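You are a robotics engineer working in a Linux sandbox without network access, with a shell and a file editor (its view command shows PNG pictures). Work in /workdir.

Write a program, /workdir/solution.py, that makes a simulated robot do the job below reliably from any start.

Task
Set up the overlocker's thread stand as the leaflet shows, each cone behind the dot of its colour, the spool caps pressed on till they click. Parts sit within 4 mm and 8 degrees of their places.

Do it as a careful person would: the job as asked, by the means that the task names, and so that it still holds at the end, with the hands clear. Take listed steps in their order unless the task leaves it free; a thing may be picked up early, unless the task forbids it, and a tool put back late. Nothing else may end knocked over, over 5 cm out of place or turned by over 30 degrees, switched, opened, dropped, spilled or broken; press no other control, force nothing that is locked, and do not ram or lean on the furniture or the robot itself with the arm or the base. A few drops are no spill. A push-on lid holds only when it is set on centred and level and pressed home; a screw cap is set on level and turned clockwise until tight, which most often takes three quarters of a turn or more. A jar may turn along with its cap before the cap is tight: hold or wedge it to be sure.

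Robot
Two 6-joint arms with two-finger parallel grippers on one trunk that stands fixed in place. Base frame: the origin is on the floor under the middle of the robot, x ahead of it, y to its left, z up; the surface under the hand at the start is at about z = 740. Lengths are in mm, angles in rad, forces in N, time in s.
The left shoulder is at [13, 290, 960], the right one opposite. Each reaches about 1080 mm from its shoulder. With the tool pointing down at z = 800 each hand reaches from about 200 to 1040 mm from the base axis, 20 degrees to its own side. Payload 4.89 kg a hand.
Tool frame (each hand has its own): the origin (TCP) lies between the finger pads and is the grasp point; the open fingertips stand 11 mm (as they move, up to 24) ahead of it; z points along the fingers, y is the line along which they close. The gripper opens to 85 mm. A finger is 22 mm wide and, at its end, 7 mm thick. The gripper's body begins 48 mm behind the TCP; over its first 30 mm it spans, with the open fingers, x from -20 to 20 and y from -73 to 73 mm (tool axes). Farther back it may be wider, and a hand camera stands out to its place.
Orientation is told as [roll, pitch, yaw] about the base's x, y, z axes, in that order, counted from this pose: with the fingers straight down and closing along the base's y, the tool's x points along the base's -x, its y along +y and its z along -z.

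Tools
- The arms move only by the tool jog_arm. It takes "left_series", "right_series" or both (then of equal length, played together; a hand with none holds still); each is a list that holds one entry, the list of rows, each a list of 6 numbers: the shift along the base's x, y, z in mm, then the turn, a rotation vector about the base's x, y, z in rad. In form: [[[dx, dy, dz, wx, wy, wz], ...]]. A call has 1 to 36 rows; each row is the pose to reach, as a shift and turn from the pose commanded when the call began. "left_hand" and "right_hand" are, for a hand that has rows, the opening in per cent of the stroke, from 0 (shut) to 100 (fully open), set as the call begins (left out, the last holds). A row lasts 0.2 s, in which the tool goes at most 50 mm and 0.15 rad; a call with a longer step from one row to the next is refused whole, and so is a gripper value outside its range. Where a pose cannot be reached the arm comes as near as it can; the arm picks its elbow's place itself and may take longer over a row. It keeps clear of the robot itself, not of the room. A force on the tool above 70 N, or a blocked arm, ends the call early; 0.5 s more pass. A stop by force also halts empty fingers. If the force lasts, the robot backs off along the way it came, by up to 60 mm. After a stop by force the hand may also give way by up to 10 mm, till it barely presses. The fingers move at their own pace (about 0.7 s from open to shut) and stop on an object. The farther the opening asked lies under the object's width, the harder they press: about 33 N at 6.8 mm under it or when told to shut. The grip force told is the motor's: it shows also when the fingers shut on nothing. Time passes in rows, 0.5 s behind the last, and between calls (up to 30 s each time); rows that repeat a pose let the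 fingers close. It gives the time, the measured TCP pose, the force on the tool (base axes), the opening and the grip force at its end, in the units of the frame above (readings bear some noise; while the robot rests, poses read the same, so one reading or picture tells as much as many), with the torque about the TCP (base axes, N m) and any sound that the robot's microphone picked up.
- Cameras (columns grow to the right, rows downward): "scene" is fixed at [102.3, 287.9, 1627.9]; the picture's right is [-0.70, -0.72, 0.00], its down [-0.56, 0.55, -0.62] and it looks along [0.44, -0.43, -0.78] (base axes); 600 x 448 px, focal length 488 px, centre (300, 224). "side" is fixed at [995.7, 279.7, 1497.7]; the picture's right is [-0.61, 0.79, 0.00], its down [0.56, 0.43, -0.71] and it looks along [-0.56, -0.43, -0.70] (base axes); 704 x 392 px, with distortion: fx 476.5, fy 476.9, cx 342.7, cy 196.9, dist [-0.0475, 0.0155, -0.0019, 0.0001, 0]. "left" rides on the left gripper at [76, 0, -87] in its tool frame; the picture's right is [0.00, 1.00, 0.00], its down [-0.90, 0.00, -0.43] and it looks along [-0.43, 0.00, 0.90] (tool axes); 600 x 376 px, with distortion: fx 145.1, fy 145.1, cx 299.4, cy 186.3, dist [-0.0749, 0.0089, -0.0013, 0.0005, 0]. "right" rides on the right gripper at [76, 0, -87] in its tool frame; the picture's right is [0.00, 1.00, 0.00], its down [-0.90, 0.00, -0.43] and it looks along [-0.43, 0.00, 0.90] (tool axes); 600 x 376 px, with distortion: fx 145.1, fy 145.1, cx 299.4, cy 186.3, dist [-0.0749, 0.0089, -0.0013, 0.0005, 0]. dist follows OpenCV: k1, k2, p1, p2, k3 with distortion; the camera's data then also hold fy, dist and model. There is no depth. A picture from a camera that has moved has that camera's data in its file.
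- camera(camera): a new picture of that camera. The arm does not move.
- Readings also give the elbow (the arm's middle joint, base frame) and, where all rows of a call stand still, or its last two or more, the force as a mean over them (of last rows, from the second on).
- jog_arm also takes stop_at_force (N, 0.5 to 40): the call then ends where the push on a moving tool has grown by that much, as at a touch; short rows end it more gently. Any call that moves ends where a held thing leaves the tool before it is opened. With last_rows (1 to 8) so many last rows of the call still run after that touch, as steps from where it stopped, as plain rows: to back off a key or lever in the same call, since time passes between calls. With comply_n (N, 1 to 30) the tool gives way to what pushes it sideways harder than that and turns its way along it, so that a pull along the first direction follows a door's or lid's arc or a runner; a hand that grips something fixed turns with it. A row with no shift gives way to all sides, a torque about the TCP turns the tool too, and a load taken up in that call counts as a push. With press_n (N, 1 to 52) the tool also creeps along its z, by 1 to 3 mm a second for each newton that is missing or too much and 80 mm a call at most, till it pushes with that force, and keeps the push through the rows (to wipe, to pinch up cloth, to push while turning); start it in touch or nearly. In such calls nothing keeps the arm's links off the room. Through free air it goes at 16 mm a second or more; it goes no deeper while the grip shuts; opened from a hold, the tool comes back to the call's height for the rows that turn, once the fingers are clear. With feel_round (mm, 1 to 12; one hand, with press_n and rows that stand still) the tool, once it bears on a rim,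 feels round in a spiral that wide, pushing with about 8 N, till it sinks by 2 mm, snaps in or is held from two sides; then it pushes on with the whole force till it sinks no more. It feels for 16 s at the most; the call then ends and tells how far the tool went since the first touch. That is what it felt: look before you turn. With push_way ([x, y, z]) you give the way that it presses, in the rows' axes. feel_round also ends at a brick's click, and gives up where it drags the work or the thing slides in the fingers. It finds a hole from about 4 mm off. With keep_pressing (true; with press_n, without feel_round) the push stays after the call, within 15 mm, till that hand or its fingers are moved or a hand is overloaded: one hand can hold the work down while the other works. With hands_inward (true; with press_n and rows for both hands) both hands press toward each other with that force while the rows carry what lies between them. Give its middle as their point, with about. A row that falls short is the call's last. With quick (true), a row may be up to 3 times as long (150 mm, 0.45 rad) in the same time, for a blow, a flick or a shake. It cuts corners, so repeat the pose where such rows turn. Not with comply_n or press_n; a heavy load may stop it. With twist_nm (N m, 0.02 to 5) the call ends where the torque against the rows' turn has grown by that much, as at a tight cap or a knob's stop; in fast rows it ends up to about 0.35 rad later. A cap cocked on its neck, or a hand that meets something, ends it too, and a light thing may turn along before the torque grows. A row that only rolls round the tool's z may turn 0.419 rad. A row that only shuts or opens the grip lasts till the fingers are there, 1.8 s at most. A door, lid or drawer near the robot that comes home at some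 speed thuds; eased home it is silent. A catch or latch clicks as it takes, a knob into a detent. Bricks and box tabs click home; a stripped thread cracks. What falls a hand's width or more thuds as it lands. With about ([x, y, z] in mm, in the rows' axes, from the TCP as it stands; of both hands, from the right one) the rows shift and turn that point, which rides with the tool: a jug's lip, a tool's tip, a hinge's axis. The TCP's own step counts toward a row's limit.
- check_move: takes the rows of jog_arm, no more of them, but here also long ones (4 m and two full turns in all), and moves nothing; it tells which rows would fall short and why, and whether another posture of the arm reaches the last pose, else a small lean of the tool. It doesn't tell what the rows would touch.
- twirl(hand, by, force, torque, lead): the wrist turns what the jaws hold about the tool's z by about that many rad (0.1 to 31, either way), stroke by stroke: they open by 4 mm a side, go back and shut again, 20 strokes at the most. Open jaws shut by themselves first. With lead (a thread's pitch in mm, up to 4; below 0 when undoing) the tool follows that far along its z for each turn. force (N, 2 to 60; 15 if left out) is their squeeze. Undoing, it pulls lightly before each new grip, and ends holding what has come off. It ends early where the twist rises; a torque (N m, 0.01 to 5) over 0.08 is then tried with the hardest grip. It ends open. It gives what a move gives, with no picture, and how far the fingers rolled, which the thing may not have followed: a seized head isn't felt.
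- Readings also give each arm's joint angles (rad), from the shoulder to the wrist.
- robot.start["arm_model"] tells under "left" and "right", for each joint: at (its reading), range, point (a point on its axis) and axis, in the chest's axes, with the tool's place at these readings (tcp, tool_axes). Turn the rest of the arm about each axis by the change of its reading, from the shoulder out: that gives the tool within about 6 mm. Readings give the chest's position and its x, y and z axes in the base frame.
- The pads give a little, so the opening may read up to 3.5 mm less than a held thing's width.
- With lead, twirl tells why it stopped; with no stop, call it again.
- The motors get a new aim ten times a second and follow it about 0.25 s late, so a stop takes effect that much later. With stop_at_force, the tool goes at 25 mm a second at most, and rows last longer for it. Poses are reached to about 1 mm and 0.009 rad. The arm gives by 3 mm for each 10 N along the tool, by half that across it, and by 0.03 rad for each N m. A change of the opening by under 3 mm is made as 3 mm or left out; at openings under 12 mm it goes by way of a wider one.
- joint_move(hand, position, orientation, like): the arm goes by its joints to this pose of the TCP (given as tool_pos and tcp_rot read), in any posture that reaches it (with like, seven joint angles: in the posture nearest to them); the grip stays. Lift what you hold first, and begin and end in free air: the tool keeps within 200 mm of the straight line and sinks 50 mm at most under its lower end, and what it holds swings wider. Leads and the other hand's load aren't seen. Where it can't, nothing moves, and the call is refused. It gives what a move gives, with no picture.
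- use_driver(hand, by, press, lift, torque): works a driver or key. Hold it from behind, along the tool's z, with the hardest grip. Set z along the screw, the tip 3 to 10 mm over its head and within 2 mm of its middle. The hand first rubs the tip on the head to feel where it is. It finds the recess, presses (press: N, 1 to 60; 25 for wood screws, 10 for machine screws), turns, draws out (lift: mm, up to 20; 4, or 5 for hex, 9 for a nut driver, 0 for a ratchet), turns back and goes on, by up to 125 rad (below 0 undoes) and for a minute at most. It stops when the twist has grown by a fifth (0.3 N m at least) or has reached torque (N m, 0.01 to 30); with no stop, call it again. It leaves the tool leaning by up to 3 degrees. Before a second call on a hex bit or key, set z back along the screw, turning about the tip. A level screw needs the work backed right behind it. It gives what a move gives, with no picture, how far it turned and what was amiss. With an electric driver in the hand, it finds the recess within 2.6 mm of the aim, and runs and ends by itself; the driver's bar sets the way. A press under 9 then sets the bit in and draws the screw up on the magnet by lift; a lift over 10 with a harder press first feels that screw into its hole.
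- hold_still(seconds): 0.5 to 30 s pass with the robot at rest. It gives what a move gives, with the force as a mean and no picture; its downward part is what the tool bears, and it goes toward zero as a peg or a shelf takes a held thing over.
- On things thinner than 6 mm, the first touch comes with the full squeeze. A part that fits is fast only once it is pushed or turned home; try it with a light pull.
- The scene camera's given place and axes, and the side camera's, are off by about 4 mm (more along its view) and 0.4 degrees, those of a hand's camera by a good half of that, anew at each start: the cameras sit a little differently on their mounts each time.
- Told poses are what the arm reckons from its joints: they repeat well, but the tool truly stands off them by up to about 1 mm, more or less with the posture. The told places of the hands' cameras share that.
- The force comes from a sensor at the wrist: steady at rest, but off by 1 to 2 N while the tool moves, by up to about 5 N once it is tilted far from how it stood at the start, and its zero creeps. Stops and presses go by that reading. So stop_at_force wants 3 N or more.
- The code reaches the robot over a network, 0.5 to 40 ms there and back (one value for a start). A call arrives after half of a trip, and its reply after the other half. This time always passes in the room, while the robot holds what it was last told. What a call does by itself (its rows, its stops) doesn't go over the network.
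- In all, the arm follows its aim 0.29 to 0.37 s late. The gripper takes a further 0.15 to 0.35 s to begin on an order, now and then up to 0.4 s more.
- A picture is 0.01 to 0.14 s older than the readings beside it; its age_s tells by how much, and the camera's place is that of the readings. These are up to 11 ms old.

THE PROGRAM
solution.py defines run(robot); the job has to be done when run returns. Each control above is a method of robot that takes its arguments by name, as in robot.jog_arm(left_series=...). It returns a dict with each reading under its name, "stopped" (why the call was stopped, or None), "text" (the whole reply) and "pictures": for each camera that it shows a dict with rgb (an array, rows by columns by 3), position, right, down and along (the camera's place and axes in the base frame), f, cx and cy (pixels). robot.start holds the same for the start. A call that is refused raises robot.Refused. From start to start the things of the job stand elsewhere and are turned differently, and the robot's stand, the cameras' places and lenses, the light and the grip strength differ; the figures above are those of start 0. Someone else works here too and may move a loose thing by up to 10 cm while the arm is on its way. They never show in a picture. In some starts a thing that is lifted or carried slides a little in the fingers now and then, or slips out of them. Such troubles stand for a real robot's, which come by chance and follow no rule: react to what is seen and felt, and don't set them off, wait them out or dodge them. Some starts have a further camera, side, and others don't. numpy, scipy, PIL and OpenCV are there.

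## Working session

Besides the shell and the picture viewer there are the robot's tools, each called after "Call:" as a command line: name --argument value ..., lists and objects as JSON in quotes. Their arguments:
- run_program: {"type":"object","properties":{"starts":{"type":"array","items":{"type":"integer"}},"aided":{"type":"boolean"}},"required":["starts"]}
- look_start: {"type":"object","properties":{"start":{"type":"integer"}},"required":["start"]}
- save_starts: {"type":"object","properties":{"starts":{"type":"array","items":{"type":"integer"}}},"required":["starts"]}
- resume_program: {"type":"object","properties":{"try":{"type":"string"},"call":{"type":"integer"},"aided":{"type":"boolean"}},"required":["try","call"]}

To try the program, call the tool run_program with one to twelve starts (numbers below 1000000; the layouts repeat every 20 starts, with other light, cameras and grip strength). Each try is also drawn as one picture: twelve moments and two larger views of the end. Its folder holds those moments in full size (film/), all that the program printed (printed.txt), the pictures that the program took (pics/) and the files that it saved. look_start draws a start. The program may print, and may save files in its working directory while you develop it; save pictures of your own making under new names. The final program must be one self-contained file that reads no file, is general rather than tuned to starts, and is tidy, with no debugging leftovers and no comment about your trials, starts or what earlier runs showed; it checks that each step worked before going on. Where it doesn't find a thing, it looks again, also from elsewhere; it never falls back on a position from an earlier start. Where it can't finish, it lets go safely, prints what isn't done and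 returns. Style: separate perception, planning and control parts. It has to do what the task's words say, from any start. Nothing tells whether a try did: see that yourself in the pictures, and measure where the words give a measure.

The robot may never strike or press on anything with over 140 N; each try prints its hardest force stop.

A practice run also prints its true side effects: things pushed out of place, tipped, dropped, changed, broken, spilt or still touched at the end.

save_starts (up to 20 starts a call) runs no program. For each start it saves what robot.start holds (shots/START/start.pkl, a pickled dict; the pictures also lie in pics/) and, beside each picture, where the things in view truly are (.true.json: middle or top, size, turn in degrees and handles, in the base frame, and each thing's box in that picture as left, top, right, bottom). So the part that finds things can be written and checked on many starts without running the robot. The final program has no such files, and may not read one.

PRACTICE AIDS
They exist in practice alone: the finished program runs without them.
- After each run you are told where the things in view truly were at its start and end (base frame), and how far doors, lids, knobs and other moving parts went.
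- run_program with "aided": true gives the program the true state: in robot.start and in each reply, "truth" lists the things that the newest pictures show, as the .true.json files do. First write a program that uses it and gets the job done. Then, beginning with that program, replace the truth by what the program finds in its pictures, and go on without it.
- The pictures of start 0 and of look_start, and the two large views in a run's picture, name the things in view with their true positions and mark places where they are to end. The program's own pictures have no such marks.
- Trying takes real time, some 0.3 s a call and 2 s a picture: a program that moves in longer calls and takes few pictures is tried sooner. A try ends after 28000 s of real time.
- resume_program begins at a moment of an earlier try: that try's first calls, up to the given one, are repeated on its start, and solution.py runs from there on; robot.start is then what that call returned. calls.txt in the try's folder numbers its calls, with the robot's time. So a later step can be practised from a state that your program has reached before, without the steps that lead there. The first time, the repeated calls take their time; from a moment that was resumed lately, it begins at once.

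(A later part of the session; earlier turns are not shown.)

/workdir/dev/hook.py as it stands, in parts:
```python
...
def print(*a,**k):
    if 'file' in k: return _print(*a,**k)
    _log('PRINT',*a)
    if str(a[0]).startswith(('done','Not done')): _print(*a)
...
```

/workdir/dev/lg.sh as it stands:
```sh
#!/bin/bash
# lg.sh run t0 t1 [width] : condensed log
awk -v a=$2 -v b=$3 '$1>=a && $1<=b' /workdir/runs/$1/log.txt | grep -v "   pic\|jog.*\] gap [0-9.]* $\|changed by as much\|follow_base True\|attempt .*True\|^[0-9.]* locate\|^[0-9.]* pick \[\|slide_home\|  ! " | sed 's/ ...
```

Call:
run_program --starts '[500,501,502,503,504,505,506,507,508,509]' --aided true

```text
start 500: the program ran to its end; ended at 739 s after 438 calls; force stops 0; side effects: none; picture: runs/031_start500/film.png
truly, at the start (base frame, mm): thread stand base middle [545.0, -140.0, 761.0], turned -90.0 degrees; spindle middle [595.0, 225.0, 797.0], turned -90.0 degrees; cone holder middle [338.0, -417.0, 762.0], turned -74.0 degrees; overlocker cone middle [395.0, 70.0, 782.0], turned -90.0 degrees; spindle middle [595.0, 180.0, 797.0], turned -90.0 degrees; cone holder middle [450.0, -508.0, 762.0], turned 163.0 degrees; overlocker cone middle [485.0, 150.0, 782.0], turned -90.0 degrees; spindle middle [595.0, 135.0, 797.0], turned -90.0 degrees; cone holder middle [636.0, -490.0, 762.0], turned 180.0 degrees; overlocker cone middle [495.0, 60.0, 782.0], turned -90.0 degrees; spindle middle [595.0, 90.0, 797.0], turned -90.0 degrees; cone holder middle [442.0, -374.0, 762.0], turned -170.0 degrees; overlocker cone middle [395.0, 160.0, 782.0], turned -90.0 degrees; square mast middle [595.0, 45.0, 824.0], turned -90.0 degrees; thread guide middle [401.0, -140.0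, 759.0], turned -90.0 degrees; spool cap middle [550.0, -340.0, 760.0], turned -90.0 degrees
truly, at the end (base frame, mm): thread stand base middle [545.0, -140.0, 761.0], turned -90.0 degrees; spindle middle [537.0, -236.0, 803.0], turned -89.0 degrees; cone holder middle [537.0, -172.0, 786.0], turned -43.0 degrees; overlocker cone middle [538.0, -44.0, 810.0], turned -75.0 degrees; spindle middle [537.0, -172.0, 803.0], turned -90.0 degrees; cone holder middle [538.0, -44.0, 786.0], turned -173.0 degrees; overlocker cone middle [537.0, -108.0, 810.0], turned -90.0 degrees; spindle middle [537.0, -108.0, 803.0], turned -90.0 degrees; cone holder middle [537.0, -108.0, 786.0], turned -104.0 degrees; overlocker cone middle [537.0, -172.0, 810.0], turned -90.0 degrees; spindle middle [537.0, -44.0, 803.0], turned -95.0 degrees; cone holder middle [537.0, -236.0, 786.0], turned -140.0 degrees; overlocker cone middle [538.0, -236.0, 810.0], turned -81.0 degrees; square mast middle [581.0, -140.0, 830.0], turned -90.0 degrees; thread guide middle [561.0, -140.0, 899.0], turned -90.0 degrees; spool cap middle [537.0, -236.0, 848.0], turned -90.0 degrees
done 18/18 clock 739 cpu 72 calls 438 pics 115 taps {}

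start 501: the program ran to its end; ended at 677 s after 406 calls; force stops 0; side effects: none; picture: runs/031_start501/film.png
truly, at the start (base frame, mm): thread stand base middle [445.0, -90.0, 761.0], turned -90.0 degrees; spindle middle [495.0, 275.0, 797.0], turned -90.0 degrees; cone holder middle [284.0, -304.0, 762.0], turned 149.0 degrees; overlocker cone middle [295.0, 120.0, 782.0], turned -90.0 degrees; spindle middle [495.0, 230.0, 797.0], turned -90.0 degrees; cone holder middle [236.0, -397.0, 762.0], turned 150.0 degrees; overlocker cone middle [385.0, 200.0, 782.0], turned -90.0 degrees; spindle middle [495.0, 185.0, 797.0], turned -90.0 degrees; cone holder middle [396.0, -389.0, 762.0], turned -1.0 degrees; overlocker cone middle [395.0, 110.0, 782.0], turned -90.0 degrees; spindle middle [495.0, 140.0, 797.0], turned -90.0 degrees; cone holder middle [526.0, -466.0, 762.0], turned 31.0 degrees; overlocker cone middle [295.0, 210.0, 782.0], turned -90.0 degrees; square mast middle [495.0, 95.0, 824.0], turned -90.0 degrees; thread guide middle [301.0, -90.0, 759.0], turned -90.0 degrees; spool cap middle [450.0, -290.0, 760.0], turned -90.0 degrees
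truly, at the end (base frame, mm): thread stand base middle [445.0, -90.0, 761.0], turned -90.0 degrees; spindle middle [437.0, -186.0, 803.0], turned -90.0 degrees; cone holder middle [437.0, -186.0, 786.0], turned 164.0 degrees; overlocker cone middle [437.0, 7.0, 810.0], turned -90.0 degrees; spindle middle [437.0, -122.0, 803.0], turned -90.0 degrees; cone holder middle [437.0, -58.0, 786.0], turned -135.0 degrees; overlocker cone middle [437.0, -58.0, 810.0], turned -90.0 degrees; spindle middle [437.0, -58.0, 803.0], turned -90.0 degrees; cone holder middle [437.0, -122.0, 786.0], turned -16.0 degrees; overlocker cone middle [437.0, -122.0, 810.0], turned -90.0 degrees; spindle middle [437.0, 6.0, 803.0], turned -67.0 degrees; cone holder middle [437.0, 6.0, 786.0], turned 1.0 degrees; overlocker cone middle [437.0, -186.0, 810.0], turned -89.0 degrees; square mast middle [481.0, -90.0, 830.0], turned -90.0 degrees; thread guide middle [461.0, -90.0, 899.0], turned -90.0 degrees; spool cap middle [437.0, -186.0, 848.0], turned -105.0 degrees
done 18/18 clock 677 cpu 58 calls 406 pics 102 taps {}

start 502: the program ran to its end; ended at 723 s after 429 calls; force stops 0; side effects: none; picture: runs/031_start502/film.png
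truly, at the start (base frame, mm): thread stand base middle [434.0, -166.0, 761.0], turned -76.0 degrees; spindle middle [495.0, 225.0, 797.0], turned -90.0 degrees; cone holder middle [378.0, -396.0, 762.0], turned -72.0 degrees; overlocker cone middle [295.0, 70.0, 782.0], turned -90.0 degrees; spindle middle [495.0, 180.0, 797.0], turned -90.0 degrees; cone holder middle [260.0, -448.0, 762.0], turned -46.0 degrees; overlocker cone middle [376.0, 159.0, 782.0], turned -172.0 degrees; spindle middle [495.0, 135.0, 797.0], turned -90.0 degrees; cone holder middle [340.0, -497.0, 762.0], turned 18.0 degrees; overlocker cone middle [395.0, 60.0, 782.0], turned -90.0 degrees; spindle middle [495.0, 90.0, 797.0], turned -90.0 degrees; cone holder middle [502.0, -518.0, 762.0], turned -97.0 degrees; overlocker cone middle [295.0, 160.0, 782.0], turned -90.0 degrees; square mast middle [495.0, 45.0, 824.0], turned -90.0 degrees; thread guide middle [301.0, -140.0, 759.0], turned -90.0 degrees; spool cap middle [440.0, -353.0, 760.0], turned 87.0 degrees
truly, at the end (base frame, mm): thread stand base middle [434.0, -166.0, 761.0], turned -76.0 degrees; spindle middle [449.0, -261.0, 803.0], turned -92.0 degrees; cone holder middle [450.0, -262.0, 786.0], turned -57.0 degrees; overlocker cone middle [404.0, -74.0, 810.0], turned -90.0 degrees; spindle middle [434.0, -199.0, 803.0], turned -89.0 degrees; cone holder middle [434.0, -199.0, 786.0], turned 35.0 degrees; overlocker cone middle [419.0, -136.0, 810.0], turned -172.0 degrees; spindle middle [418.0, -137.0, 803.0], turned -89.0 degrees; cone holder middle [419.0, -137.0, 786.0], turned 19.0 degrees; overlocker cone middle [434.0, -199.0, 810.0], turned -90.0 degrees; spindle middle [404.0, -74.0, 803.0], turned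 -90.0 degrees; cone holder middle [404.0, -74.0, 786.0], turned -98.0 degrees; overlocker cone middle [450.0, -261.0, 810.0], turned -90.0 degrees; square mast middle [469.0, -157.0, 830.0], turned -76.0 degrees; thread guide middle [451.0, -162.0, 899.0], turned -76.0 degrees; spool cap middle [449.0, -261.0, 848.0], turned 84.0 degrees
done 18/18 clock 723 cpu 67 calls 429 pics 110 taps {}

start 503: the program ran to its end; ended at 714 s after 427 calls; force stops 0; side effects: none; picture: runs/031_start503/film.png
truly, at the start (base frame, mm): thread stand base middle [495.0, -40.0, 761.0], turned -90.0 degrees; spindle middle [545.0, 325.0, 797.0], turned -90.0 degrees; cone holder middle [290.0, -307.0, 762.0], turned -179.0 degrees; overlocker cone middle [345.0, 170.0, 782.0], turned -90.0 degrees; spindle middle [545.0, 280.0, 797.0], turned -90.0 degrees; cone holder middle [549.0, -389.0, 762.0], turned -147.0 degrees; overlocker cone middle [470.0, 249.0, 782.0], turned -5.0 degrees; spindle middle [545.0, 235.0, 797.0], turned -90.0 degrees; cone holder middle [368.0, -247.0, 762.0], turned -12.0 degrees; overlocker cone middle [445.0, 160.0, 782.0], turned -90.0 degrees; spindle middle [545.0, 190.0, 797.0], turned -90.0 degrees; cone holder middle [396.0, -399.0, 762.0], turned -123.0 degrees; overlocker cone middle [330.0, 243.0, 782.0], turned 18.0 degrees; square mast middle [545.0, 145.0, 824.0], turned -90.0 degrees; thread guide middle [364.0, 19.0, 759.0], turned -90.0 degrees; spool cap middle [500.0, -240.0, 760.0], turned -90.0 degrees
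truly, at the end (base frame, mm): thread stand base middle [495.0, -40.0, 761.0], turned -90.0 degrees; spindle middle [487.0, -136.0, 803.0], turned -90.0 degrees; cone holder middle [487.0, -72.0, 786.0], turned -159.0 degrees; overlocker cone middle [487.0, 56.0, 810.0], turned -91.0 degrees; spindle middle [487.0, -72.0, 803.0], turned -90.0 degrees; cone holder middle [487.0, -8.0, 786.0], turned -118.0 degrees; overlocker cone middle [487.0, -8.0, 810.0], turned -6.0 degrees; spindle middle [487.0, -8.0, 803.0], turned -90.0 degrees; cone holder middle [487.0, -136.0, 786.0], turned 3.0 degrees; overlocker cone middle [487.0, -72.0, 810.0], turned -90.0 degrees; spindle middle [487.0, 56.0, 803.0], turned -90.0 degrees; cone holder middle [487.0, 56.0, 786.0], turned -114.0 degrees; overlocker cone middle [487.0, -136.0, 810.0], turned 18.0 degrees; square mast middle [531.0, -40.0, 830.0], turned -90.0 degrees; thread guide middle [511.0, -40.0, 899.0], turned -91.0 degrees; spool cap middle [487.0, -136.0, 848.0], turned -60.0 degrees
done 18/18 clock 714 cpu 65 calls 427 pics 110 taps {}

start 504: the program ran to its end; ended at 752 s after 466 calls; force stops 0; side effects: none; picture: runs/031_start504/film.png
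truly, at the start (base frame, mm): thread stand base middle [495.0, -40.0, 761.0], turned -90.0 degrees; spindle middle [545.0, 325.0, 797.0], turned -90.0 degrees; cone holder middle [279.0, -253.0, 761.0], turned -57.0 degrees; overlocker cone middle [345.0, 170.0, 782.0], turned -90.0 degrees; spindle middle [545.0, 280.0, 797.0], turned -90.0 degrees; cone holder middle [376.0, -328.0, 762.0], turned -38.0 degrees; overlocker cone middle [464.0, 250.0, 782.0], turned 115.0 degrees; spindle middle [545.0, 235.0, 797.0], turned -90.0 degrees; cone holder middle [377.0, -254.0, 762.0], turned 159.0 degrees; overlocker cone middle [445.0, 160.0, 782.0], turned -90.0 degrees; spindle middle [545.0, 190.0, 797.0], turned -90.0 degrees; cone holder middle [485.0, -380.0, 762.0], turned -125.0 degrees; overlocker cone middle [330.0, 252.0, 782.0], turned -169.0 degrees; square mast middle [545.0, 145.0, 824.0], turned -90.0 degrees; thread guide middle [383.0, -33.0, 759.0], turned -98.0 degrees; spool cap middle [500.0, -240.0, 760.0], turned -90.0 degrees
truly, at the end (base frame, mm): thread stand base middle [495.0, -40.0, 761.0], turned -90.0 degrees; cone holder middle [487.0, -72.0, 786.0], turned 6.0 degrees; overlocker cone middle [487.0, 56.0, 810.0], turned -91.0 degrees; cone holder middle [487.0, -8.0, 786.0], turned 23.0 degrees; overlocker cone middle [487.0, -8.0, 810.0], turned 115.0 degrees; spindle middle [487.0, -8.0, 803.0], turned -90.0 degrees; cone holder middle [487.0, -136.0, 786.0], turned 143.0 degrees; overlocker cone middle [487.0, -71.0, 810.0], turned -89.0 degrees; spindle middle [487.0, 56.0, 803.0], turned -91.0 degrees; cone holder middle [487.0, 56.0, 786.0], turned -139.0 degrees; overlocker cone middle [488.0, -137.0, 810.0], turned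 -168.0 degrees; square mast middle [531.0, -40.0, 830.0], turned -90.0 degrees; thread guide middle [512.0, -40.0, 899.0], turned -90.0 degrees; spool cap middle [487.0, -136.0, 848.0], turned -105.0 degrees; spool cap middle [487.0, -8.0, 848.0], turned 70.0 degrees; spool cap middle [487.0, -72.0, 848.0], turned 91.0 degrees
done 18/18 clock 752 cpu 69 calls 466 pics 117 taps {}

start 505: the program ran to its end; ended at 772 s after 474 calls; force stops 0; side effects: none; picture: runs/031_start505/film.png
truly, at the start (base frame, mm): thread stand base middle [545.0, -40.0, 761.0], turned -90.0 degrees; spindle middle [595.0, 325.0, 797.0], turned -90.0 degrees; cone holder middle [327.0, -301.0, 760.0], turned 73.0 degrees; overlocker cone middle [395.0, 170.0, 782.0], turned -90.0 degrees; spindle middle [595.0, 280.0, 797.0], turned -90.0 degrees; cone holder middle [606.0, -390.0, 762.0], turned 78.0 degrees; overlocker cone middle [482.0, 236.0, 782.0], turned 127.0 degrees; spindle middle [595.0, 235.0, 797.0], turned -90.0 degrees; cone holder middle [369.0, -386.0, 762.0], turned -26.0 degrees; overlocker cone middle [506.0, 145.0, 782.0], turned 43.0 degrees; spindle middle [595.0, 190.0, 797.0], turned -90.0 degrees; cone holder middle [497.0, -361.0, 762.0], turned 121.0 degrees; overlocker cone middle [395.0, 260.0, 782.0], turned -90.0 degrees; square mast middle [595.0, 145.0, 824.0], turned -90.0 degrees; thread guide middle [401.0, -40.0, 759.0], turned -90.0 degrees; spool cap middle [550.0, -240.0, 760.0], turned -90.0 degrees
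truly, at the end (base frame, mm): thread stand base middle [545.0, -40.0, 761.0], turned -90.0 degrees; spindle middle [537.0, -136.0, 803.0], turned -90.0 degrees; cone holder middle [537.0, -136.0, 786.0], turned 128.0 degrees; overlocker cone middle [537.0, 57.0, 810.0], turned -78.0 degrees; spindle middle [537.0, -72.0, 803.0], turned -90.0 degrees; overlocker cone middle [537.0, -8.0, 810.0], turned 132.0 degrees; spindle middle [537.0, -8.0, 803.0], turned -73.0 degrees; cone holder middle [537.0, 56.0, 786.0], turned -57.0 degrees; overlocker cone middle [538.0, -72.0, 810.0], turned 74.0 degrees; spindle middle [537.0, 56.0, 803.0], turned -92.0 degrees; cone holder middle [537.0, -72.0, 786.0], turned 90.0 degrees; overlocker cone middle [537.0, -136.0, 810.0], turned -90.0 degrees; square mast middle [581.0, -39.0, 830.0], turned -90.0 degrees; thread guide middle [562.0, -40.0, 899.0], turned -90.0 degrees; spool cap middle [537.0, -136.0, 848.0], turned -91.0 degrees; spool cap middle [537.0, -8.0, 848.0], turned -89.0 degrees
done 18/18 clock 772 cpu 76 calls 474 pics 121 taps {}

start 506: the program ran to its end; ended at 761 s after 461 calls; force stops 0; side effects: none; picture: runs/031_start506/film.png
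truly, at the start (base frame, mm): thread stand base middle [745.0, 10.0, 761.0], turned -90.0 degrees; spindle middle [795.0, 375.0, 797.0], turned -90.0 degrees; cone holder middle [626.0, -205.0, 762.0], turned 141.0 degrees; overlocker cone middle [595.0, 220.0, 782.0], turned -90.0 degrees; spindle middle [795.0, 330.0, 797.0], turned -90.0 degrees; cone holder middle [606.0, -333.0, 762.0], turned -158.0 degrees; overlocker cone middle [705.0, 290.0, 782.0], turned 46.0 degrees; spindle middle [795.0, 285.0, 797.0], turned -90.0 degrees; cone holder middle [759.0, -356.0, 762.0], turned 139.0 degrees; overlocker cone middle [695.0, 210.0, 782.0], turned -90.0 degrees; spindle middle [795.0, 240.0, 797.0], turned -90.0 degrees; cone holder middle [524.0, -265.0, 759.0], turned 61.0 degrees; overlocker cone middle [595.0, 310.0, 782.0], turned -90.0 degrees; square mast middle [795.0, 195.0, 824.0], turned -90.0 degrees; thread guide middle [601.0, 10.0, 759.0], turned -90.0 degrees; spool cap middle [750.0, -190.0, 760.0], turned -90.0 degrees
truly, at the end (base frame, mm): thread stand base middle [745.0, 10.0, 761.0], turned -90.0 degrees; spindle middle [737.0, -86.0, 803.0], turned -90.0 degrees; cone holder middle [737.0, -86.0, 786.0], turned 111.0 degrees; overlocker cone middle [738.0, 106.0, 810.0], turned -90.0 degrees; spindle middle [737.0, -22.0, 803.0], turned -90.0 degrees; overlocker cone middle [736.0, 43.0, 810.0], turned 46.0 degrees; spindle middle [737.0, 42.0, 803.0], turned -90.0 degrees; overlocker cone middle [738.0, -22.0, 810.0], turned -90.0 degrees; spindle middle [737.0, 106.0, 803.0], turned -91.0 degrees; cone holder middle [738.0, -22.0, 786.0], turned 122.0 degrees; overlocker cone middle [737.0, -86.0, 810.0], turned -90.0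 degrees; square mast middle [781.0, 10.0, 830.0], turned -90.0 degrees; thread guide middle [762.0, 10.0, 899.0], turned -89.0 degrees; spool cap middle [737.0, -86.0, 848.0], turned -90.0 degrees; spool cap middle [737.0, 42.0, 848.0], turned -91.0 degrees; spool cap middle [737.0, -22.0, 848.0], turned -90.0 degrees
done 18/18 clock 762 cpu 73 calls 461 pics 117 taps {'mast': 1}

start 507: the program ran to its end; ended at 827 s after 488 calls; force stops 0; side effects: none; picture: runs/031_start507/film.png
truly, at the start (base frame, mm): thread stand base middle [645.0, 10.0, 761.0], turned -90.0 degrees; spindle middle [695.0, 375.0, 797.0], turned -90.0 degrees; cone holder middle [558.0, -246.0, 762.0], turned 10.0 degrees; overlocker cone middle [495.0, 220.0, 782.0], turned -90.0 degrees; spindle middle [695.0, 330.0, 797.0], turned -90.0 degrees; cone holder middle [474.0, -257.0, 762.0], turned 101.0 degrees; overlocker cone middle [585.0, 300.0, 782.0], turned -90.0 degrees; spindle middle [695.0, 285.0, 797.0], turned -90.0 degrees; cone holder middle [738.0, -359.0, 762.0], turned -94.0 degrees; overlocker cone middle [595.0, 210.0, 782.0], turned -90.0 degrees; spindle middle [695.0, 240.0, 797.0], turned -90.0 degrees; cone holder middle [546.0, -367.0, 762.0], turned 169.0 degrees; overlocker cone middle [498.0, 324.0, 782.0], turned 8.0 degrees; square mast middle [695.0, 195.0, 824.0], turned -90.0 degrees; thread guide middle [501.0, 10.0, 759.0], turned -90.0 degrees; spool cap middle [650.0, -190.0, 760.0], turned -90.0 degrees
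truly, at the end (base frame, mm): thread stand base middle [645.0, 10.0, 761.0], turned -90.0 degrees; spindle middle [637.0, -86.0, 803.0], turned -90.0 degrees; cone holder middle [637.0, -86.0, 786.0], turned 41.0 degrees; overlocker cone middle [637.0, 107.0, 810.0], turned -89.0 degrees; spindle middle [637.0, -22.0, 803.0], turned -90.0 degrees; cone holder middle [637.0, -22.0, 786.0], turned 131.0 degrees; overlocker cone middle [638.0, 43.0, 810.0], turned -90.0 degrees; spindle middle [637.0, 42.0, 803.0], turned -90.0 degrees; cone holder middle [637.0, 42.0, 786.0], turned -27.0 degrees; overlocker cone middle [637.0, -21.0, 810.0], turned -16.0 degrees; spindle middle [637.0, 106.0, 803.0], turned -89.0 degrees; cone holder middle [637.0, 106.0, 786.0], turned -176.0 degrees; overlocker cone middle [637.0, -85.0, 810.0], turned 8.0 degrees; square mast middle [681.0, 11.0, 830.0], turned -90.0 degrees; thread guide middle [661.0, 11.0, 899.0], turned -90.0 degrees; spool cap middle [637.0, -86.0, 848.0], turned -75.0 degrees
done 18/18 clock 827 cpu 89 calls 488 pics 127 taps {}

start 508: the program ran to its end; ended at 731 s after 435 calls; force stops 0; side effects: none; picture: runs/031_start508/film.png
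truly, at the start (base frame, mm): thread stand base middle [495.0, -90.0, 761.0], turned -90.0 degrees; spindle middle [545.0, 275.0, 797.0], turned -90.0 degrees; cone holder middle [390.0, -449.0, 762.0], turned -28.0 degrees; overlocker cone middle [345.0, 120.0, 782.0], turned -90.0 degrees; spindle middle [545.0, 230.0, 797.0], turned -90.0 degrees; cone holder middle [292.0, -421.0, 762.0], turned -67.0 degrees; overlocker cone middle [452.0, 207.0, 782.0], turned -157.0 degrees; spindle middle [545.0, 185.0, 797.0], turned -90.0 degrees; cone holder middle [375.0, -302.0, 762.0], turned 20.0 degrees; overlocker cone middle [429.0, 94.0, 782.0], turned 168.0 degrees; spindle middle [545.0, 140.0, 797.0], turned -90.0 degrees; cone holder middle [465.0, -418.0, 762.0], turned 70.0 degrees; overlocker cone middle [345.0, 210.0, 782.0], turned -90.0 degrees; square mast middle [545.0, 95.0, 824.0], turned -90.0 degrees; thread guide middle [369.0, -64.0, 759.0], turned -81.0 degrees; spool cap middle [500.0, -290.0, 760.0], turned -90.0 degrees
truly, at the end (base frame, mm): thread stand base middle [495.0, -90.0, 761.0], turned -90.0 degrees; spindle middle [487.0, -186.0, 803.0], turned -90.0 degrees; cone holder middle [487.0, -58.0, 786.0], turned -53.0 degrees; overlocker cone middle [487.0, 7.0, 810.0], turned -90.0 degrees; spindle middle [487.0, -122.0, 803.0], turned -89.0 degrees; overlocker cone middle [487.0, -57.0, 810.0], turned -157.0 degrees; spindle middle [487.0, -58.0, 803.0], turned -90.0 degrees; overlocker cone middle [487.0, -121.0, 810.0], turned -127.0 degrees; spindle middle [487.0, 6.0, 803.0], turned -92.0 degrees; cone holder middle [487.0, -122.0, 786.0], turned 38.0 degrees; overlocker cone middle [488.0, -185.0, 810.0], turned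 -90.0 degrees; square mast middle [531.0, -90.0, 830.0], turned -90.0 degrees; thread guide middle [512.0, -90.0, 899.0], turned -90.0 degrees; spool cap middle [487.0, -186.0, 848.0], turned -75.0 degrees; spool cap middle [487.0, -58.0, 848.0], turned -16.0 degrees; spool cap middle [487.0, -122.0, 848.0], turned -60.0 degrees
done 18/18 clock 732 cpu 73 calls 435 pics 112 taps {}

start 509: the program ran to its end; ended at 731 s after 439 calls; force stops 0; side effects: none; picture: runs/031_start509/film.png
truly, at the start (base frame, mm): thread stand base middle [444.0, 52.0, 761.0], turned -90.0 degrees; spindle middle [492.0, 418.0, 797.0], turned -90.0 degrees; cone holder middle [274.0, -314.0, 762.0], turned 141.0 degrees; overlocker cone middle [287.0, 280.0, 782.0], turned -59.0 degrees; spindle middle [492.0, 373.0, 797.0], turned -90.0 degrees; cone holder middle [353.0, -317.0, 762.0], turned -20.0 degrees; overlocker cone middle [418.0, 343.0, 782.0], turned 99.0 degrees; spindle middle [493.0, 328.0, 797.0], turned -90.0 degrees; cone holder middle [439.0, -296.0, 762.0], turned 135.0 degrees; overlocker cone middle [393.0, 252.0, 782.0], turned -90.0 degrees; spindle middle [493.0, 283.0, 797.0], turned -90.0 degrees; cone holder middle [528.0, -309.0, 762.0], turned 141.0 degrees; overlocker cone middle [293.0, 352.0, 782.0], turned -90.0 degrees; square mast middle [493.0, 238.0, 824.0], turned -90.0 degrees; thread guide middle [300.0, 52.0, 759.0], turned -90.0 degrees; spool cap middle [450.0, -147.0, 760.0], turned -90.0 degrees
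truly, at the end (base frame, mm): thread stand base middle [444.0, 53.0, 761.0], turned -90.0 degrees; spindle middle [437.0, -44.0, 803.0], turned -71.0 degrees; cone holder middle [436.0, 149.0, 786.0], turned 171.0 degrees; overlocker cone middle [436.0, 149.0, 810.0], turned -56.0 degrees; spindle middle [436.0, 21.0, 803.0], turned -89.0 degrees; cone holder middle [436.0, 85.0, 786.0], turned -51.0 degrees; overlocker cone middle [436.0, 85.0, 810.0], turned 103.0 degrees; spindle middle [436.0, 84.0, 803.0], turned -90.0 degrees; cone holder middle [437.0, -44.0, 786.0], turned 104.0 degrees; overlocker cone middle [436.0, 21.0, 810.0], turned -90.0 degrees; spindle middle [436.0, 149.0, 803.0], turned -89.0 degrees; cone holder middle [436.0, 21.0, 786.0], turned 111.0 degrees; overlocker cone middle [437.0, -43.0, 810.0], turned -105.0 degrees; square mast middle [480.0, 53.0, 830.0], turned -90.0 degrees; thread guide middle [461.0, 53.0, 899.0], turned -90.0 degrees; spool cap middle [437.0, -44.0, 848.0], turned -90.0 degrees
done 18/18 clock 731 cpu 61 calls 439 pics 109 taps {}
```

```bash
cd /workdir; cat dev/final.py; python dev/final.py 031; grep -H "PRINT\|CRASH" runs/031_*/log.txt | grep -v "done 18" | cut -c1-170; ls runs/031_start500 runs/015_start111
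```

```text
"""final.py prefix: checks the last truth of aided runs (all parts seen at any time after being seated) and lists min-margins"""
import sys,glob,re
import numpy as np
for d in sorted(glob.glob('/workdir/runs/'+sys.argv[1]+'*')):
    try: T=open(d+'/log.txt').read().split('\n')
    except OSError: continue
    F=[]; 
    for x in T:
        m=re.search(r' F \[([^]]*)\]',x)
        if m: F.append((np.linalg.norm([float(v) for v in m[1].split(',')]),x.split()[0]))
    st=[x for x in T if 'jog' in x and ("['" in x) and 'changed by as much' not in x and 'snap' not in x]
    print(d[-12:],'maxF %.0f@%s'%max(F),[re.sub(r' +',' ',x.split()[0]+' '+x.split("['")[1])[:70] for x in st][:6])
031_start500 maxF 4@518.5 []
031_start501 maxF 3@293.5 []
031_start502 maxF 3@596.6 []
031_start503 maxF 3@80.5 []
031_start504 maxF 3@476.8 []
031_start505 maxF 5@706.3 []
031_start506 maxF 25@622.7 []
031_start507 maxF 3@519.0 ['458.5 stopped in row 6 (left hand): the held thing left the tool; the ']
031_start508 maxF 3@658.8 []
031_start509 maxF 3@55.8 []
runs/031_start500/log.txt:493.2 PRINT yellow cone at +96 mm along the base: the yellow cone has shifted in the fingers
runs/031_start502/log.txt:654.5 PRINT thread guide at +0 mm along the base: the thread guide is no longer there
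runs/031_start503/log.txt:236.8 PRINT cone holder at +96 mm along the base: the cone holder is no longer there
runs/031_start504/log.txt:266.6 PRINT cone holder at +32 mm along the base: the cone holder is no longer there
runs/031_start505/log.txt:527.1 PRINT yellow cone at +96 mm along the base: the yellow cone has shifted in the fingers
runs/031_start506/log.txt:468.5 PRINT green cone at +32 mm along the base: the green cone is no longer there
runs/031_start507/log.txt:392.2 PRINT red cone at -32 mm along the base: the red cone is no longer there
runs/031_start507/log.txt:439.1 PRINT red cone at -32 mm along the base: the fingers met something over the red cone
runs/031_start507/log.txt:458.5 PRINT red cone at -32 mm along the base: the red cone slipped out of the fingers
runs/031_start508/log.txt:397.1 PRINT red cone at -32 mm along the base: the red cone is no longer there
runs/031_start508/log.txt:444.1 PRINT red cone at -32 mm along the base: the fingers met something over the red cone
runs/031_start509/log.txt:502.9 PRINT yellow cone at +96 mm along the base: the yellow cone has shifted in the fingers
runs/015_start111:
calls.txt
data.pkl
film
film.png
log.txt
pics
printed.txt
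solution.py

runs/031_start500:
calls.txt
data.pkl
film
film.png
log.txt
pics
printed.txt
solution.py
```

```bash
cd /workdir && dev/lg.sh 031_start500 470 530 200 | head -5; for r in "500 470 497" "505 505 530"; do set -- $r; awk -v a=$2 -v b=$3 '$1>=a && $1<=b' runs/031_start$1/log.txt | cut -c1-230; echo; done
```

```text
493.2 examine -> yellow cone@[463.7 67.9 784.2] ax[0 55 83] s0.09 (err [0.7 -17.1 2.2] tilt 0)
493.2 set_down [P[0. 0. 56.2] z[0 0 -100] y[-100 0 0], P[464.9 70.3 749. ] z[0 0 100] y[0 -100 0], 61.50] -> None
493.2 PRINT yellow cone at +96: the yellow cone has shifted in the fingers
508.7 find_strays -> [yellow cone@[462.8 85.4 781.9] ax[0 0 100] s0.79 (err [-0.2 0.4 -0.1] tilt 0), yellow cone@[294.1 118.6 760.6] ax[32 94 -7] s0.21 (err [-168.9 33.6 -21.4] tilt 0)]
527.8 examine -> yellow cone@[463.4 85.5 782.1] ax[0 0 100] s0.84 (err [0.4 0.5 0.1] tilt 0)
472.8    jog l 17 [464.7, 70.5, 849.8] [-0.002, 0.005, -1.571] F [-0.6, 0.5, -1.0] gap 36.7 
475.3    jog l 19 [465.2, 69.9, 828.1] [-0.002, 0.005, -1.571] F [-0.1, 0.7, 0.3] gap 36.7 ["stopped in row 10 (left hand): the force on the tool changed by as much as was asked; the commanded pose now lies on the row's line, as f
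476.8    jog l 1 [465.2, 69.9, 828.1] [-0.002, 0.005, -1.571] F [-0.6, 0.9, -0.4] gap 61.6 
478.1    jog l 3 [465.3, 70.2, 863.5] [-0.002, 0.005, -1.571] F [-0.2, 1.0, -0.2] gap 61.6 
483.9    jog l 25 [480.7, 70.5, 896.3] [0.002, -0.604, -0.005] F [1.1, 2.4, 0.1] gap 61.6 
483.9    pic 75
489.7    jog l 25 [465.0, 54.3, 897.1] [-0.003, -0.6, -1.567] F [-0.4, 3.0, -1.3] gap 61.6 
489.7    pic 76
493.2    jog l 13 [465.1, -6.0, 868.2] [0.002, 0.004, -1.574] F [-0.6, 1.4, 0.1] gap 61.6 
493.2    pic 77
493.2 examine  -> yellow cone@[463.7  67.9 784.2] ax[ 0 55 83] s0.09 (err [  0.7 -17.1   2.2] tilt 0) cpu2.4
493.2 set_down [P[ 0.   0.  56.2] z[   0    0 -100] y[-100    0    0], P[464.9  70.3 749. ] z[  0   0 100] y[   0 -100    0], 61.50] -> None cpu2.9
493.2   ! attempt the yellow cone has shifted in the fingers
493.2 PRINT yellow cone at +96 mm along the base: the yellow cone has shifted in the fingers

507.1    jog l 17 [463.9, 169.3, 851.6] [0.002, 0.005, -1.572] F [-1.2, 0.6, -1.3] gap 36.7 
509.7    jog l 19 [464.3, 169.8, 827.4] [0.002, 0.005, -1.572] F [-1.0, 1.1, 1.1] gap 36.7 ["stopped in row 10 (left hand): the force on the tool changed by as much as was asked; the commanded pose now lies on the row's line, as f
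511.1    jog l 1 [464.3, 169.8, 827.4] [0.002, 0.005, -1.564] F [-1.5, 0.8, 0.1] gap 61.9 
512.3    jog l 3 [464.4, 169.7, 862.4] [0.002, 0.005, -1.564] F [-1.5, 1.2, -0.7] gap 61.9 
518.0    jog l 25 [480.2, 170.2, 895.3] [0.002, -0.597, -0.002] F [-1.4, 1.5, -0.9] gap 61.9 
518.0    pic 81
523.7    jog l 25 [464.0, 154.7, 895.5] [0.0, -0.604, -1.571] F [-1.6, 1.3, 0.0] gap 61.9 
523.7    pic 82
527.1    jog l 13 [464.4, 92.9, 867.5] [0.0, 0.002, -1.571] F [-1.8, 1.0, -0.4] gap 61.9 
527.1    pic 83
527.1 examine  -> yellow cone@[463.8 169.1 785. ] ax[-4 53 85] s0.12 (err [  0.8 -16.9   3. ] tilt 0) cpu2.5
527.1 set_down [P[ 0.   0.  56.2] z[   0    0 -100] y[-100    0    0], P[464.1 170.2 749.5] z[  0   0 100] y[   0 -100    0], 61.50] -> None cpu2.9
527.1   ! attempt the yellow cone has shifted in the fingers
527.1 PRINT yellow cone at +96 mm along the base: the yellow cone has shifted in the fingers
```

```bash
cd /workdir && for r in "507 383 462" "508 390 447"; do set -- $r; awk -v a=$2 -v b=$3 '$1>=a && $1<=b' runs/031_start$1/log.txt | grep -v "  pic\|check" | cut -c1-250; echo; done
```

```text
383.7    jog l 1 [636.4, -85.4, 833.6] [0.003, -0.002, -1.571] F [0.7, 0.8, 0.0] gap 61.6 
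385.2    jog l 4 [636.2, -85.8, 896.6] [0.003, -0.002, -1.571] F [1.0, 0.4, -1.6] gap 61.6 
385.2 attempt [blue cone at -96 mm along the base] -> True cpu1.4
385.2 locate [red cone] -> red cone@[593.8 210.4 783.6] ax[  0   0 100] s0.73 (err [-1.2  0.4  1.6] tilt 0) cpu0.0
389.4    jog l 17 [594.0, 135.0, 879.3] [-0.002, 0.005, -1.571] F [0.5, 0.5, 0.5] gap 61.6 
389.4 measure [red cone@[594.4 210.1 781.8] ax[  0   0 100] s0.85 (err [-0.6  0.1 -0.2] tilt 0), [View], 4] -> True cpu0.1
389.4 to_seat  -> Plan lean 0.00 above True w 40 give 3.5 spot None cpu0.1
392.2    jog l 9 [594.7, 209.4, 853.3] [0.0, 0.003, -1.571] F [0.5, 0.3, -0.2] gap 61.6 
392.2 measure [red cone@[594.4 210.1 781.8] ax[  0   0 100] s0.85 (err [-46.6  18.1  -0.2] tilt 0), [View, View], 1.50] -> False cpu0.0
392.2   ! pick the red cone is no longer there
392.2   ! attempt the red cone is no longer there
392.2 PRINT red cone at -32 mm along the base: the red cone is no longer there
393.8    jog l 1 [595.0, 210.2, 853.6] [0.0, 0.003, -1.571] F [0.7, 0.5, -0.4] gap 83.6 
395.1    jog l 3 [594.3, 210.2, 899.1] [-0.002, 0.003, -1.571] F [0.3, 0.6, -0.6] gap 83.6 
399.3    jog l 17 [690.7, 279.9, 926.2] [0.0, 0.0, -0.005] F [1.1, 0.5, -0.7] gap 83.6 
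402.3    jog l 11 [710.3, 140.2, 926.3] [0.003, 0.0, 0.003] F [0.3, 0.9, -1.5] gap 83.6 
405.3    jog l 11 [590.4, 210.3, 926.5] [0.002, -0.001, 0.003] F [0.5, 0.3, -0.9] gap 83.6 
405.3 follow_base True base@[643.9  10.2 761.6] ax[  0   0 100] s0.82 (err [-1.1  0.2  0.6] tilt 0)
405.3 find_strays  -> [red cone@[640.4 191.3 782.4] ax[  0   0 100] s0.73 (err [-0.6 -0.7  0.4] tilt 0)] cpu8.5
417.0    jog l 11 [656.3, 191.0, 893.8] [0.004, -0.606, -0.005] F [1.5, 0.5, 0.4] gap 60.4 
422.6    jog l 24 [640.4, 175.5, 927.8] [-0.002, -0.595, -1.571] F [1.8, 0.8, -1.0] gap 60.4 
425.9    jog l 12 [640.2, 115.4, 865.5] [0.0, -0.003, -1.569] F [0.3, 1.1, -0.2] gap 60.4 
425.9 examine  -> red cone@[640.6 191.4 782.1] ax[  0   0 100] s0.77 (err [-0.4 -0.6  0.1] tilt 0) cpu3.1
425.9 locate [red cone] -> red cone@[640.6 191.4 782.1] ax[  0   0 100] s0.77 (err [-0.4 -0.6  0.1] tilt 0) cpu12.5
431.6    jog l 9 [640.6, 115.2, 878.0] [0.0, -0.003, -1.569] F [1.1, 0.0, -0.3] gap 60.4 
431.6 measure [red cone@[640.5 191.5 781.8] ax[  0   0 100] s0.87 (err [-0.5 -0.5 -0.2] tilt 0), [View], 4] -> True cpu0.1
431.6 to_seat  -> Plan lean 0.00 above True w 40 give 3.5 spot None cpu0.1
436.2    jog l 18 [640.8, 191.9, 852.8] [-0.005, 0.003, -0.005] F [0.5, 0.1, -1.1] gap 60.4 
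436.2 measure [red cone@[640.5 191.5 782.2] ax[  0   0 100] s0.80 (err [-0.5 -0.5  0.2] tilt 0), [View, View], 1.50] -> True cpu0.2
439.1    jog l 10 [641.5, 191.8, 815.7] [-0.005, -0.002, -0.005] F [0.6, 0.6, 1.0] gap 60.4 ["stopped in row 10 (left hand): the force on the tool changed by as much as was asked; the commanded pose now lies on the row's line, as far along as the too
439.1   ! pick the fingers met something over the red cone
439.1   ! attempt the fingers met something over the red cone
439.1 PRINT red cone at -32 mm along the base: the fingers met something over the red cone
440.4    jog l 1 [640.4, 191.2, 816.0] [-0.003, 0.007, -0.005] F [1.0, 0.6, 0.7] gap 82.4 
441.9    jog l 4 [640.2, 191.0, 899.1] [-0.003, 0.009, -0.005] F [0.9, 1.1, 0.1] gap 82.4 
441.9 locate [red cone] -> red cone@[640.5 191.5 782.2] ax[  0   0 100] s0.80 (err [-0.5 -0.5  0.2] tilt 0) cpu0.0
446.5    jog l 19 [640.8, 116.2, 877.4] [0.002, -0.002, -1.569] F [0.6, 0.7, -0.4] gap 61.6 
446.5 measure [red cone@[640.7 191.5 781.8] ax[  0   0 100] s0.85 (err [-0.3 -0.5 -0.2] tilt 0), [View], 4] -> True cpu0.1
446.5 to_seat  -> Plan lean -0.20 above True w 40 give 3.5 spot None cpu0.1
450.1    jog l 13 [639.3, 189.6, 852.5] [0.002, 0.196, -2.358] F [0.5, 0.0, -0.3] gap 61.6 
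450.1 measure [red cone@[640.5 191.4 782.3] ax[  0   0 100] s0.74 (err [-0.5 -0.6  0.3] tilt 0), [View, View], 1.50] -> True cpu0.2
453.1    jog l 10 [639.2, 189.8, 807.5] [0.002, 0.196, -2.356] F [0.9, 0.3, 0.0] gap 61.6 
453.1 measure [red cone@[640.6 191.3 782.1] ax[  0   0 100] s0.76 (err [-0.4 -0.7  0.1] tilt 0), [View, View, View], 1.50] -> True cpu0.3
455.5    jog l 1 [639.3, 189.7, 807.5] [0.003, 0.196, -2.356] F [0.8, 0.3, 0.5] gap 38.8 
456.8    jog l 3 [639.0, 189.8, 822.6] [0.003, 0.196, -2.358] F [1.2, 0.6, -1.5] gap 38.8 
456.8 pick [red cone@[640.6 191.3 782.1] ax[  0   0 100] s0.76 (err [ -0.4  -0.7 -14.9] tilt 0), Plan lean -0.20 above True w 40 give 3.5 spot None, View] -> None cpu0.7
458.5    jog l 22 [606.9, 158.0, 854.5] [0.005, 0.187, -2.234] F [1.1, 0.8, 0.1] gap 0.0 ['stopped in row 6 (left hand): the held thing left the tool; the commanded pose is now the measured one']
458.5   ! attempt the red cone slipped out of the fingers
458.5 PRINT red cone at -32 mm along the base: the red cone slipped out of the fingers
460.0    jog l 1 [606.6, 157.8, 854.7] [0.005, 0.187, -2.234] F [0.9, 0.7, -0.3] gap 45.6 
461.2    jog l 3 [606.6, 157.9, 899.3] [0.005, 0.187, -2.232] F [0.5, 1.0, -0.1] gap 45.6 

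390.2    jog l 4 [487.3, -185.0, 896.4] [0.0, 0.0, -1.576] F [-0.5, -0.1, -1.1] gap 62.0 
390.2 attempt [blue cone at -96 mm along the base] -> True cpu1.4
390.2 locate [red cone] -> red cone@[428.9  94.2 782.7] ax[  0   0 100] s0.74 (err [-0.1  0.2  0.7] tilt 0) cpu0.0
394.3    jog l 16 [428.7, 18.2, 878.6] [0.0, -0.005, -1.569] F [0.1, 0.2, 0.0] gap 62.0 
394.3 measure [red cone@[429.2  94.5 781.6] ax[  0   0 100] s0.88 (err [ 0.2  0.5 -0.4] tilt 0), [View], 4] -> True cpu0.1
394.3 to_seat  -> Plan lean 0.00 above True w 40 give 3.5 spot None cpu0.1
397.1    jog l 9 [428.9, 94.3, 852.6] [0.0, 0.006, -1.569] F [-0.2, 0.3, -0.3] gap 62.0 
397.1 measure [red cone@[429.2  94.5 781.6] ax[  0   0 100] s0.88 (err [-66.8 -17.5  -0.4] tilt 0), [View, View], 1.50] -> False cpu0.0
397.1   ! pick the red cone is no longer there
397.1   ! attempt the red cone is no longer there
397.1 PRINT red cone at -32 mm along the base: the red cone is no longer there
398.7    jog l 1 [428.9, 94.2, 852.6] [0.0, 0.005, -1.578] F [-0.2, -0.1, -0.2] gap 84.0 
400.0    jog l 3 [429.1, 94.3, 899.2] [0.0, 0.004, -1.578] F [-0.4, 0.3, -1.3] gap 84.0 
404.2    jog l 17 [525.1, 164.8, 926.6] [-0.002, 0.0, 0.002] F [-1.0, 0.1, -0.4] gap 84.0 
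407.2    jog l 11 [545.1, 24.3, 926.2] [-0.002, 0.0, 0.002] F [-0.1, 0.3, -0.4] gap 84.0 
410.3    jog l 11 [425.3, 93.9, 927.1] [0.007, -0.002, 0.002] F [-0.1, -0.3, -0.3] gap 84.0 
410.3 follow_base True base@[494.8 -89.7 761.2] ax[  0   0 100] s0.82 (err [-0.2  0.3  0.2] tilt 0)
410.3 find_strays  -> [red cone@[496.  111.6 782.3] ax[  0   0 100] s0.68 (err [-0.  -0.4  0.3] tilt 0)] cpu8.7
422.2    jog l 11 [511.5, 112.1, 893.6] [-0.003, -0.598, 0.0] F [-1.6, -0.8, 0.2] gap 60.0 
427.9    jog l 24 [496.6, 95.1, 932.0] [0.002, -0.599, -1.571] F [-1.1, 0.9, -0.9] gap 60.0 
431.1    jog l 12 [495.7, 36.4, 865.4] [-0.005, -0.002, -1.569] F [-0.5, 0.0, -0.3] gap 60.0 
431.1 examine  -> red cone@[496.  111.9 782.4] ax[  0   0 100] s0.79 (err [-0.  -0.1  0.4] tilt 0) cpu2.8
431.1 locate [red cone] -> red cone@[496.  111.9 782.4] ax[  0   0 100] s0.79 (err [-0.  -0.1  0.4] tilt 0) cpu12.4
436.6    jog l 9 [496.1, 36.1, 878.2] [-0.001, -0.003, -1.569] F [-0.3, 0.4, 0.2] gap 60.0 
436.6 measure [red cone@[495.9 111.8 781.7] ax[  0   0 100] s0.89 (err [-0.1 -0.2 -0.3] tilt 0), [View], 4] -> True cpu0.1
436.6 to_seat  -> Plan lean 0.00 above True w 40 give 3.5 spot None cpu0.1
441.2    jog l 18 [496.0, 111.3, 853.6] [0.003, 0.005, -0.267] F [-0.3, -0.2, -0.4] gap 60.0 
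441.2 measure [red cone@[496.  111.7 782.1] ax[  0   0 100] s0.82 (err [-0.  -0.3  0.1] tilt 0), [View, View], 1.50] -> True cpu0.2
444.1    jog l 10 [496.5, 111.1, 815.5] [0.002, 0.003, -0.269] F [-0.8, 0.8, 0.4] gap 60.0 ["stopped in row 10 (left hand): the force on the tool changed by as much as was asked; the commanded pose now lies on the row's line, as far along as the tool
444.1   ! pick the fingers met something over the red cone
444.1   ! attempt the fingers met something over the red cone
444.1 PRINT red cone at -32 mm along the base: the fingers met something over the red cone
445.4    jog l 1 [496.5, 111.1, 815.5] [0.002, 0.003, -0.269] F [-0.5, 0.6, -0.6] gap 82.0 
446.9    jog l 4 [495.6, 111.7, 899.1] [0.002, 0.002, -0.269] F [-0.4, 0.1, -1.0] gap 82.0 
446.9 locate [red cone] -> red cone@[496.  111.7 782.1] ax[  0   0 100] s0.82 (err [-0.  -0.3  0.1] tilt 0) cpu0.0
```

```bash
cd /workdir && for r in "500 440 473" "509 455 480"; do set -- $r; awk -v a=$2 -v b=$3 '$1>=a && $1<=b' runs/031_start$1/log.txt | grep -v "check" | cut -c1-200; echo; done; grep -c "shifted in the" runs/0[23]*/log.txt | grep -v ":0"
```

```text
441.6    jog l 4 [536.9, -106.4, 917.3] [0.001, -0.002, -1.571] F [0.2, 0.8, -0.6] gap 40.0 
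445.9    jog l 19 [537.7, -106.5, 833.5] [0.0, -0.002, -1.571] F [-0.2, 0.5, 0.4] gap 40.0 ["stopped in row 19 (left hand): the force on the tool changed by as much as was asked; the commanded pose no
445.9 slide_home [green cone at +32 mm along the base, 777.02] -> True cpu0.0
445.9   short 0.3 green cone@[ 537.8 -106.9  810.3] ax[  0   0 100] s0.00 (err [0.8 0.1 0.3] tilt 0)
447.4    jog l 1 [537.6, -106.5, 833.5] [0.0, -0.002, -1.571] F [-0.3, 0.6, -0.6] gap 61.9 
448.9    jog l 4 [536.8, -106.1, 895.9] [0.0, -0.002, -1.571] F [-0.1, 0.6, -0.5] gap 61.9 
448.9    pic 70
448.9 attempt [green cone at +32 mm along the base] -> True cpu1.4
448.9 locate [yellow cone] -> yellow cone@[394.7  70.3 782. ] ax[  0   0 100] s0.83 (err [-0.3  0.3 -0. ] tilt 0) cpu0.0
452.8    jog l 15 [395.1, -6.1, 877.6] [0.002, 0.003, -1.571] F [-0.6, 1.3, 0.6] gap 61.9 
452.8    pic 71
452.8 measure [yellow cone@[395.1  70.8 781.4] ax[  0   0 100] s0.92 (err [ 0.1  0.8 -0.6] tilt 0), [View], 4] -> True cpu0.1
452.8 to_seat  -> Plan lean 0.00 above True w 40 give 3.5 spot None cpu0.1
455.6    jog l 9 [395.3, 71.0, 853.0] [0.002, 0.003, -1.571] F [-0.1, 1.1, -0.1] gap 61.9 
455.6    pic 72
455.6 measure [yellow cone@[395.1  70.6 782. ] ax[  0   0 100] s0.88 (err [0.1 0.6 0. ] tilt 0), [View, View], 1.50] -> True cpu0.2
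458.6    jog l 10 [395.4, 70.5, 804.9] [0.0, 0.003, -1.571] F [-0.9, 0.8, 0.3] gap 61.9 
458.6    pic 73
458.6 measure [yellow cone@[395.2  70.6 782.1] ax[  0   0 100] s0.81 (err [0.2 0.6 0.1] tilt 0), [View, View, View], 1.50] -> True cpu0.3
460.9    jog l 1 [395.4, 70.6, 805.0] [0.002, 0.003, -1.571] F [-0.4, 1.1, 0.4] gap 40.0 
462.1    jog l 3 [395.3, 70.7, 819.5] [0.002, 0.003, -1.571] F [-0.2, 0.8, -1.0] gap 40.0 
462.1 pick [yellow cone@[395.2  70.6 782.1] ax[  0   0 100] s0.81 (err [  0.2   0.6 -14.9] tilt 0), Plan lean 0.00 above True w 40 give 3.5 spot None, View] -> None cpu0.6
467.1    jog l 21 [536.8, -42.9, 927.1] [0.002, -0.002, -1.562] F [-0.1, 1.4, -1.0] gap 36.7 
467.1    pic 74
468.3    jog l 2 [536.6, -43.0, 942.2] [0.002, -0.004, -1.562] F [-0.2, 1.3, -0.8] gap 36.7 
468.3 landing  -> [P[ 0.   0.  56.2] z[   0    0 -100] y[-100    0    0], P[464.9  70.3 749. ] z[  0   0 100] y[   0 -100    0]] cpu0.4
472.8    jog l 17 [464.7, 70.5, 849.8] [-0.002, 0.005, -1.571] F [-0.6, 0.5, -1.0] gap 36.7 

456.0    jog l 1 [435.6, 85.3, 833.7] [-0.002, -0.008, -1.576] F [-0.1, -0.1, -0.1] gap 61.9 
457.5    jog l 4 [434.9, 85.4, 896.0] [-0.002, -0.008, -1.576] F [0.0, 0.1, -0.7] gap 61.9 
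457.5    pic 70
457.5 attempt [green cone at +32 mm along the base] -> True cpu1.4
457.5 locate [yellow cone] -> yellow cone@[286.8 279.8 782.5] ax[  0   0 100] s0.79 (err [-0.2 -0.2  0.5] tilt 0) cpu0.0
461.4    jog l 15 [286.6, 203.7, 878.7] [0.0, 0.004, -1.569] F [-0.3, -0.3, -0.1] gap 61.9 
461.4    pic 71
461.4 measure [yellow cone@[286.5 279.6 781.6] ax[  0   0 100] s0.94 (err [-0.5 -0.4 -0.4] tilt 0), [View], 4] -> True cpu0.1
461.4 to_seat  -> Plan lean 0.00 above True w 40 give 3.5 spot None cpu0.1
464.2    jog l 9 [286.7, 278.8, 852.5] [-0.002, -0.002, -1.569] F [0.2, -0.1, -0.1] gap 61.9 
464.2    pic 72
464.2 measure [yellow cone@[286.4 279.5 782. ] ax[  0   0 100] s0.86 (err [-0.6 -0.5  0. ] tilt 0), [View, View], 1.50] -> True cpu0.2
465.9    jog l 4 [286.6, 280.1, 853.2] [-0.002, -0.002, -1.569] F [0.2, -0.2, -0.4] gap 61.9 
468.6    jog l 10 [286.5, 280.2, 804.7] [-0.002, -0.002, -1.569] F [-0.3, 0.1, 0.2] gap 61.9 
468.6    pic 73
468.6 measure [yellow cone@[286.1 279.4 782.4] ax[  0   0 100] s0.82 (err [-0.9 -0.6  0.4] tilt 0), [View, View, View], 1.50] -> True cpu0.3
471.0    jog l 1 [286.6, 280.2, 804.8] [-0.002, -0.002, -1.569] F [-0.1, 0.2, -0.2] gap 40.0 
472.3    jog l 3 [286.7, 280.1, 820.1] [-0.002, -0.002, -1.569] F [0.2, 0.3, -0.9] gap 40.0 
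472.3 pick [yellow cone@[286.1 279.4 782.4] ax[  0   0 100] s0.82 (err [ -0.9  -0.6 -14.6] tilt 0), Plan lean 0.00 above True w 40 give 3.5 spot None, View] -> None cpu0.6
477.4    jog l 22 [434.7, 148.7, 926.4] [0.004, -0.002, -1.569] F [-0.2, 0.1, -0.7] gap 37.5 
477.4    pic 74
478.5    jog l 2 [434.8, 148.6, 941.6] [0.004, -0.002, -1.569] F [0.0, 0.2, -1.0] gap 37.5 
478.5 landing  -> [P[ 0.   0.  56.2] z[   0    0 -100] y[-100    0    0], P[363.2 262.2 749.2] z[  0   0 100] y[   0 -100    0]] cpu0.4

runs/023_start313/log.txt:2
runs/025_start410/log.txt:2
runs/031_start500/log.txt:2
runs/031_start505/log.txt:2
runs/031_start509/log.txt:2
```

```bash
cd /workdir && ls runs/031_start508/film start0/pics; cat > /tmp/g.py <<'E'
import cv2,numpy as np
a=cv2.imread('start0/pics/000_scene.png'); b=cv2.imread('start0/pics/000_side.png')
print(a.shape,b.shape)
a=cv2.resize(a,None,fx=1.5,fy=1.5,interpolation=cv2.INTER_CUBIC); b=cv2.resize(b,None,fx=672/b.shape[0],fy=672/b.shape[0],interpolation=cv2.INTER_CUBIC)
cv2.imwrite('pics/a.png',np.hstack([a[:672],b[:672]]))
E
python /tmp/g.py
```

```text
runs/031_start508/film:
00_0s.png
01_28s.png
02_51s.png
03_77s.png
04_137s.png
05_178s.png
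06_240s.png
07_301s.png
08_380s.png
09_470s.png
10_595s.png
11_731s.png

start0/pics:
000_left.json
000_left.png
000_right.json
000_right.png
000_scene.json
000_scene.png
000_side.json
000_side.png
(448, 600, 3) (392, 704, 3)
```

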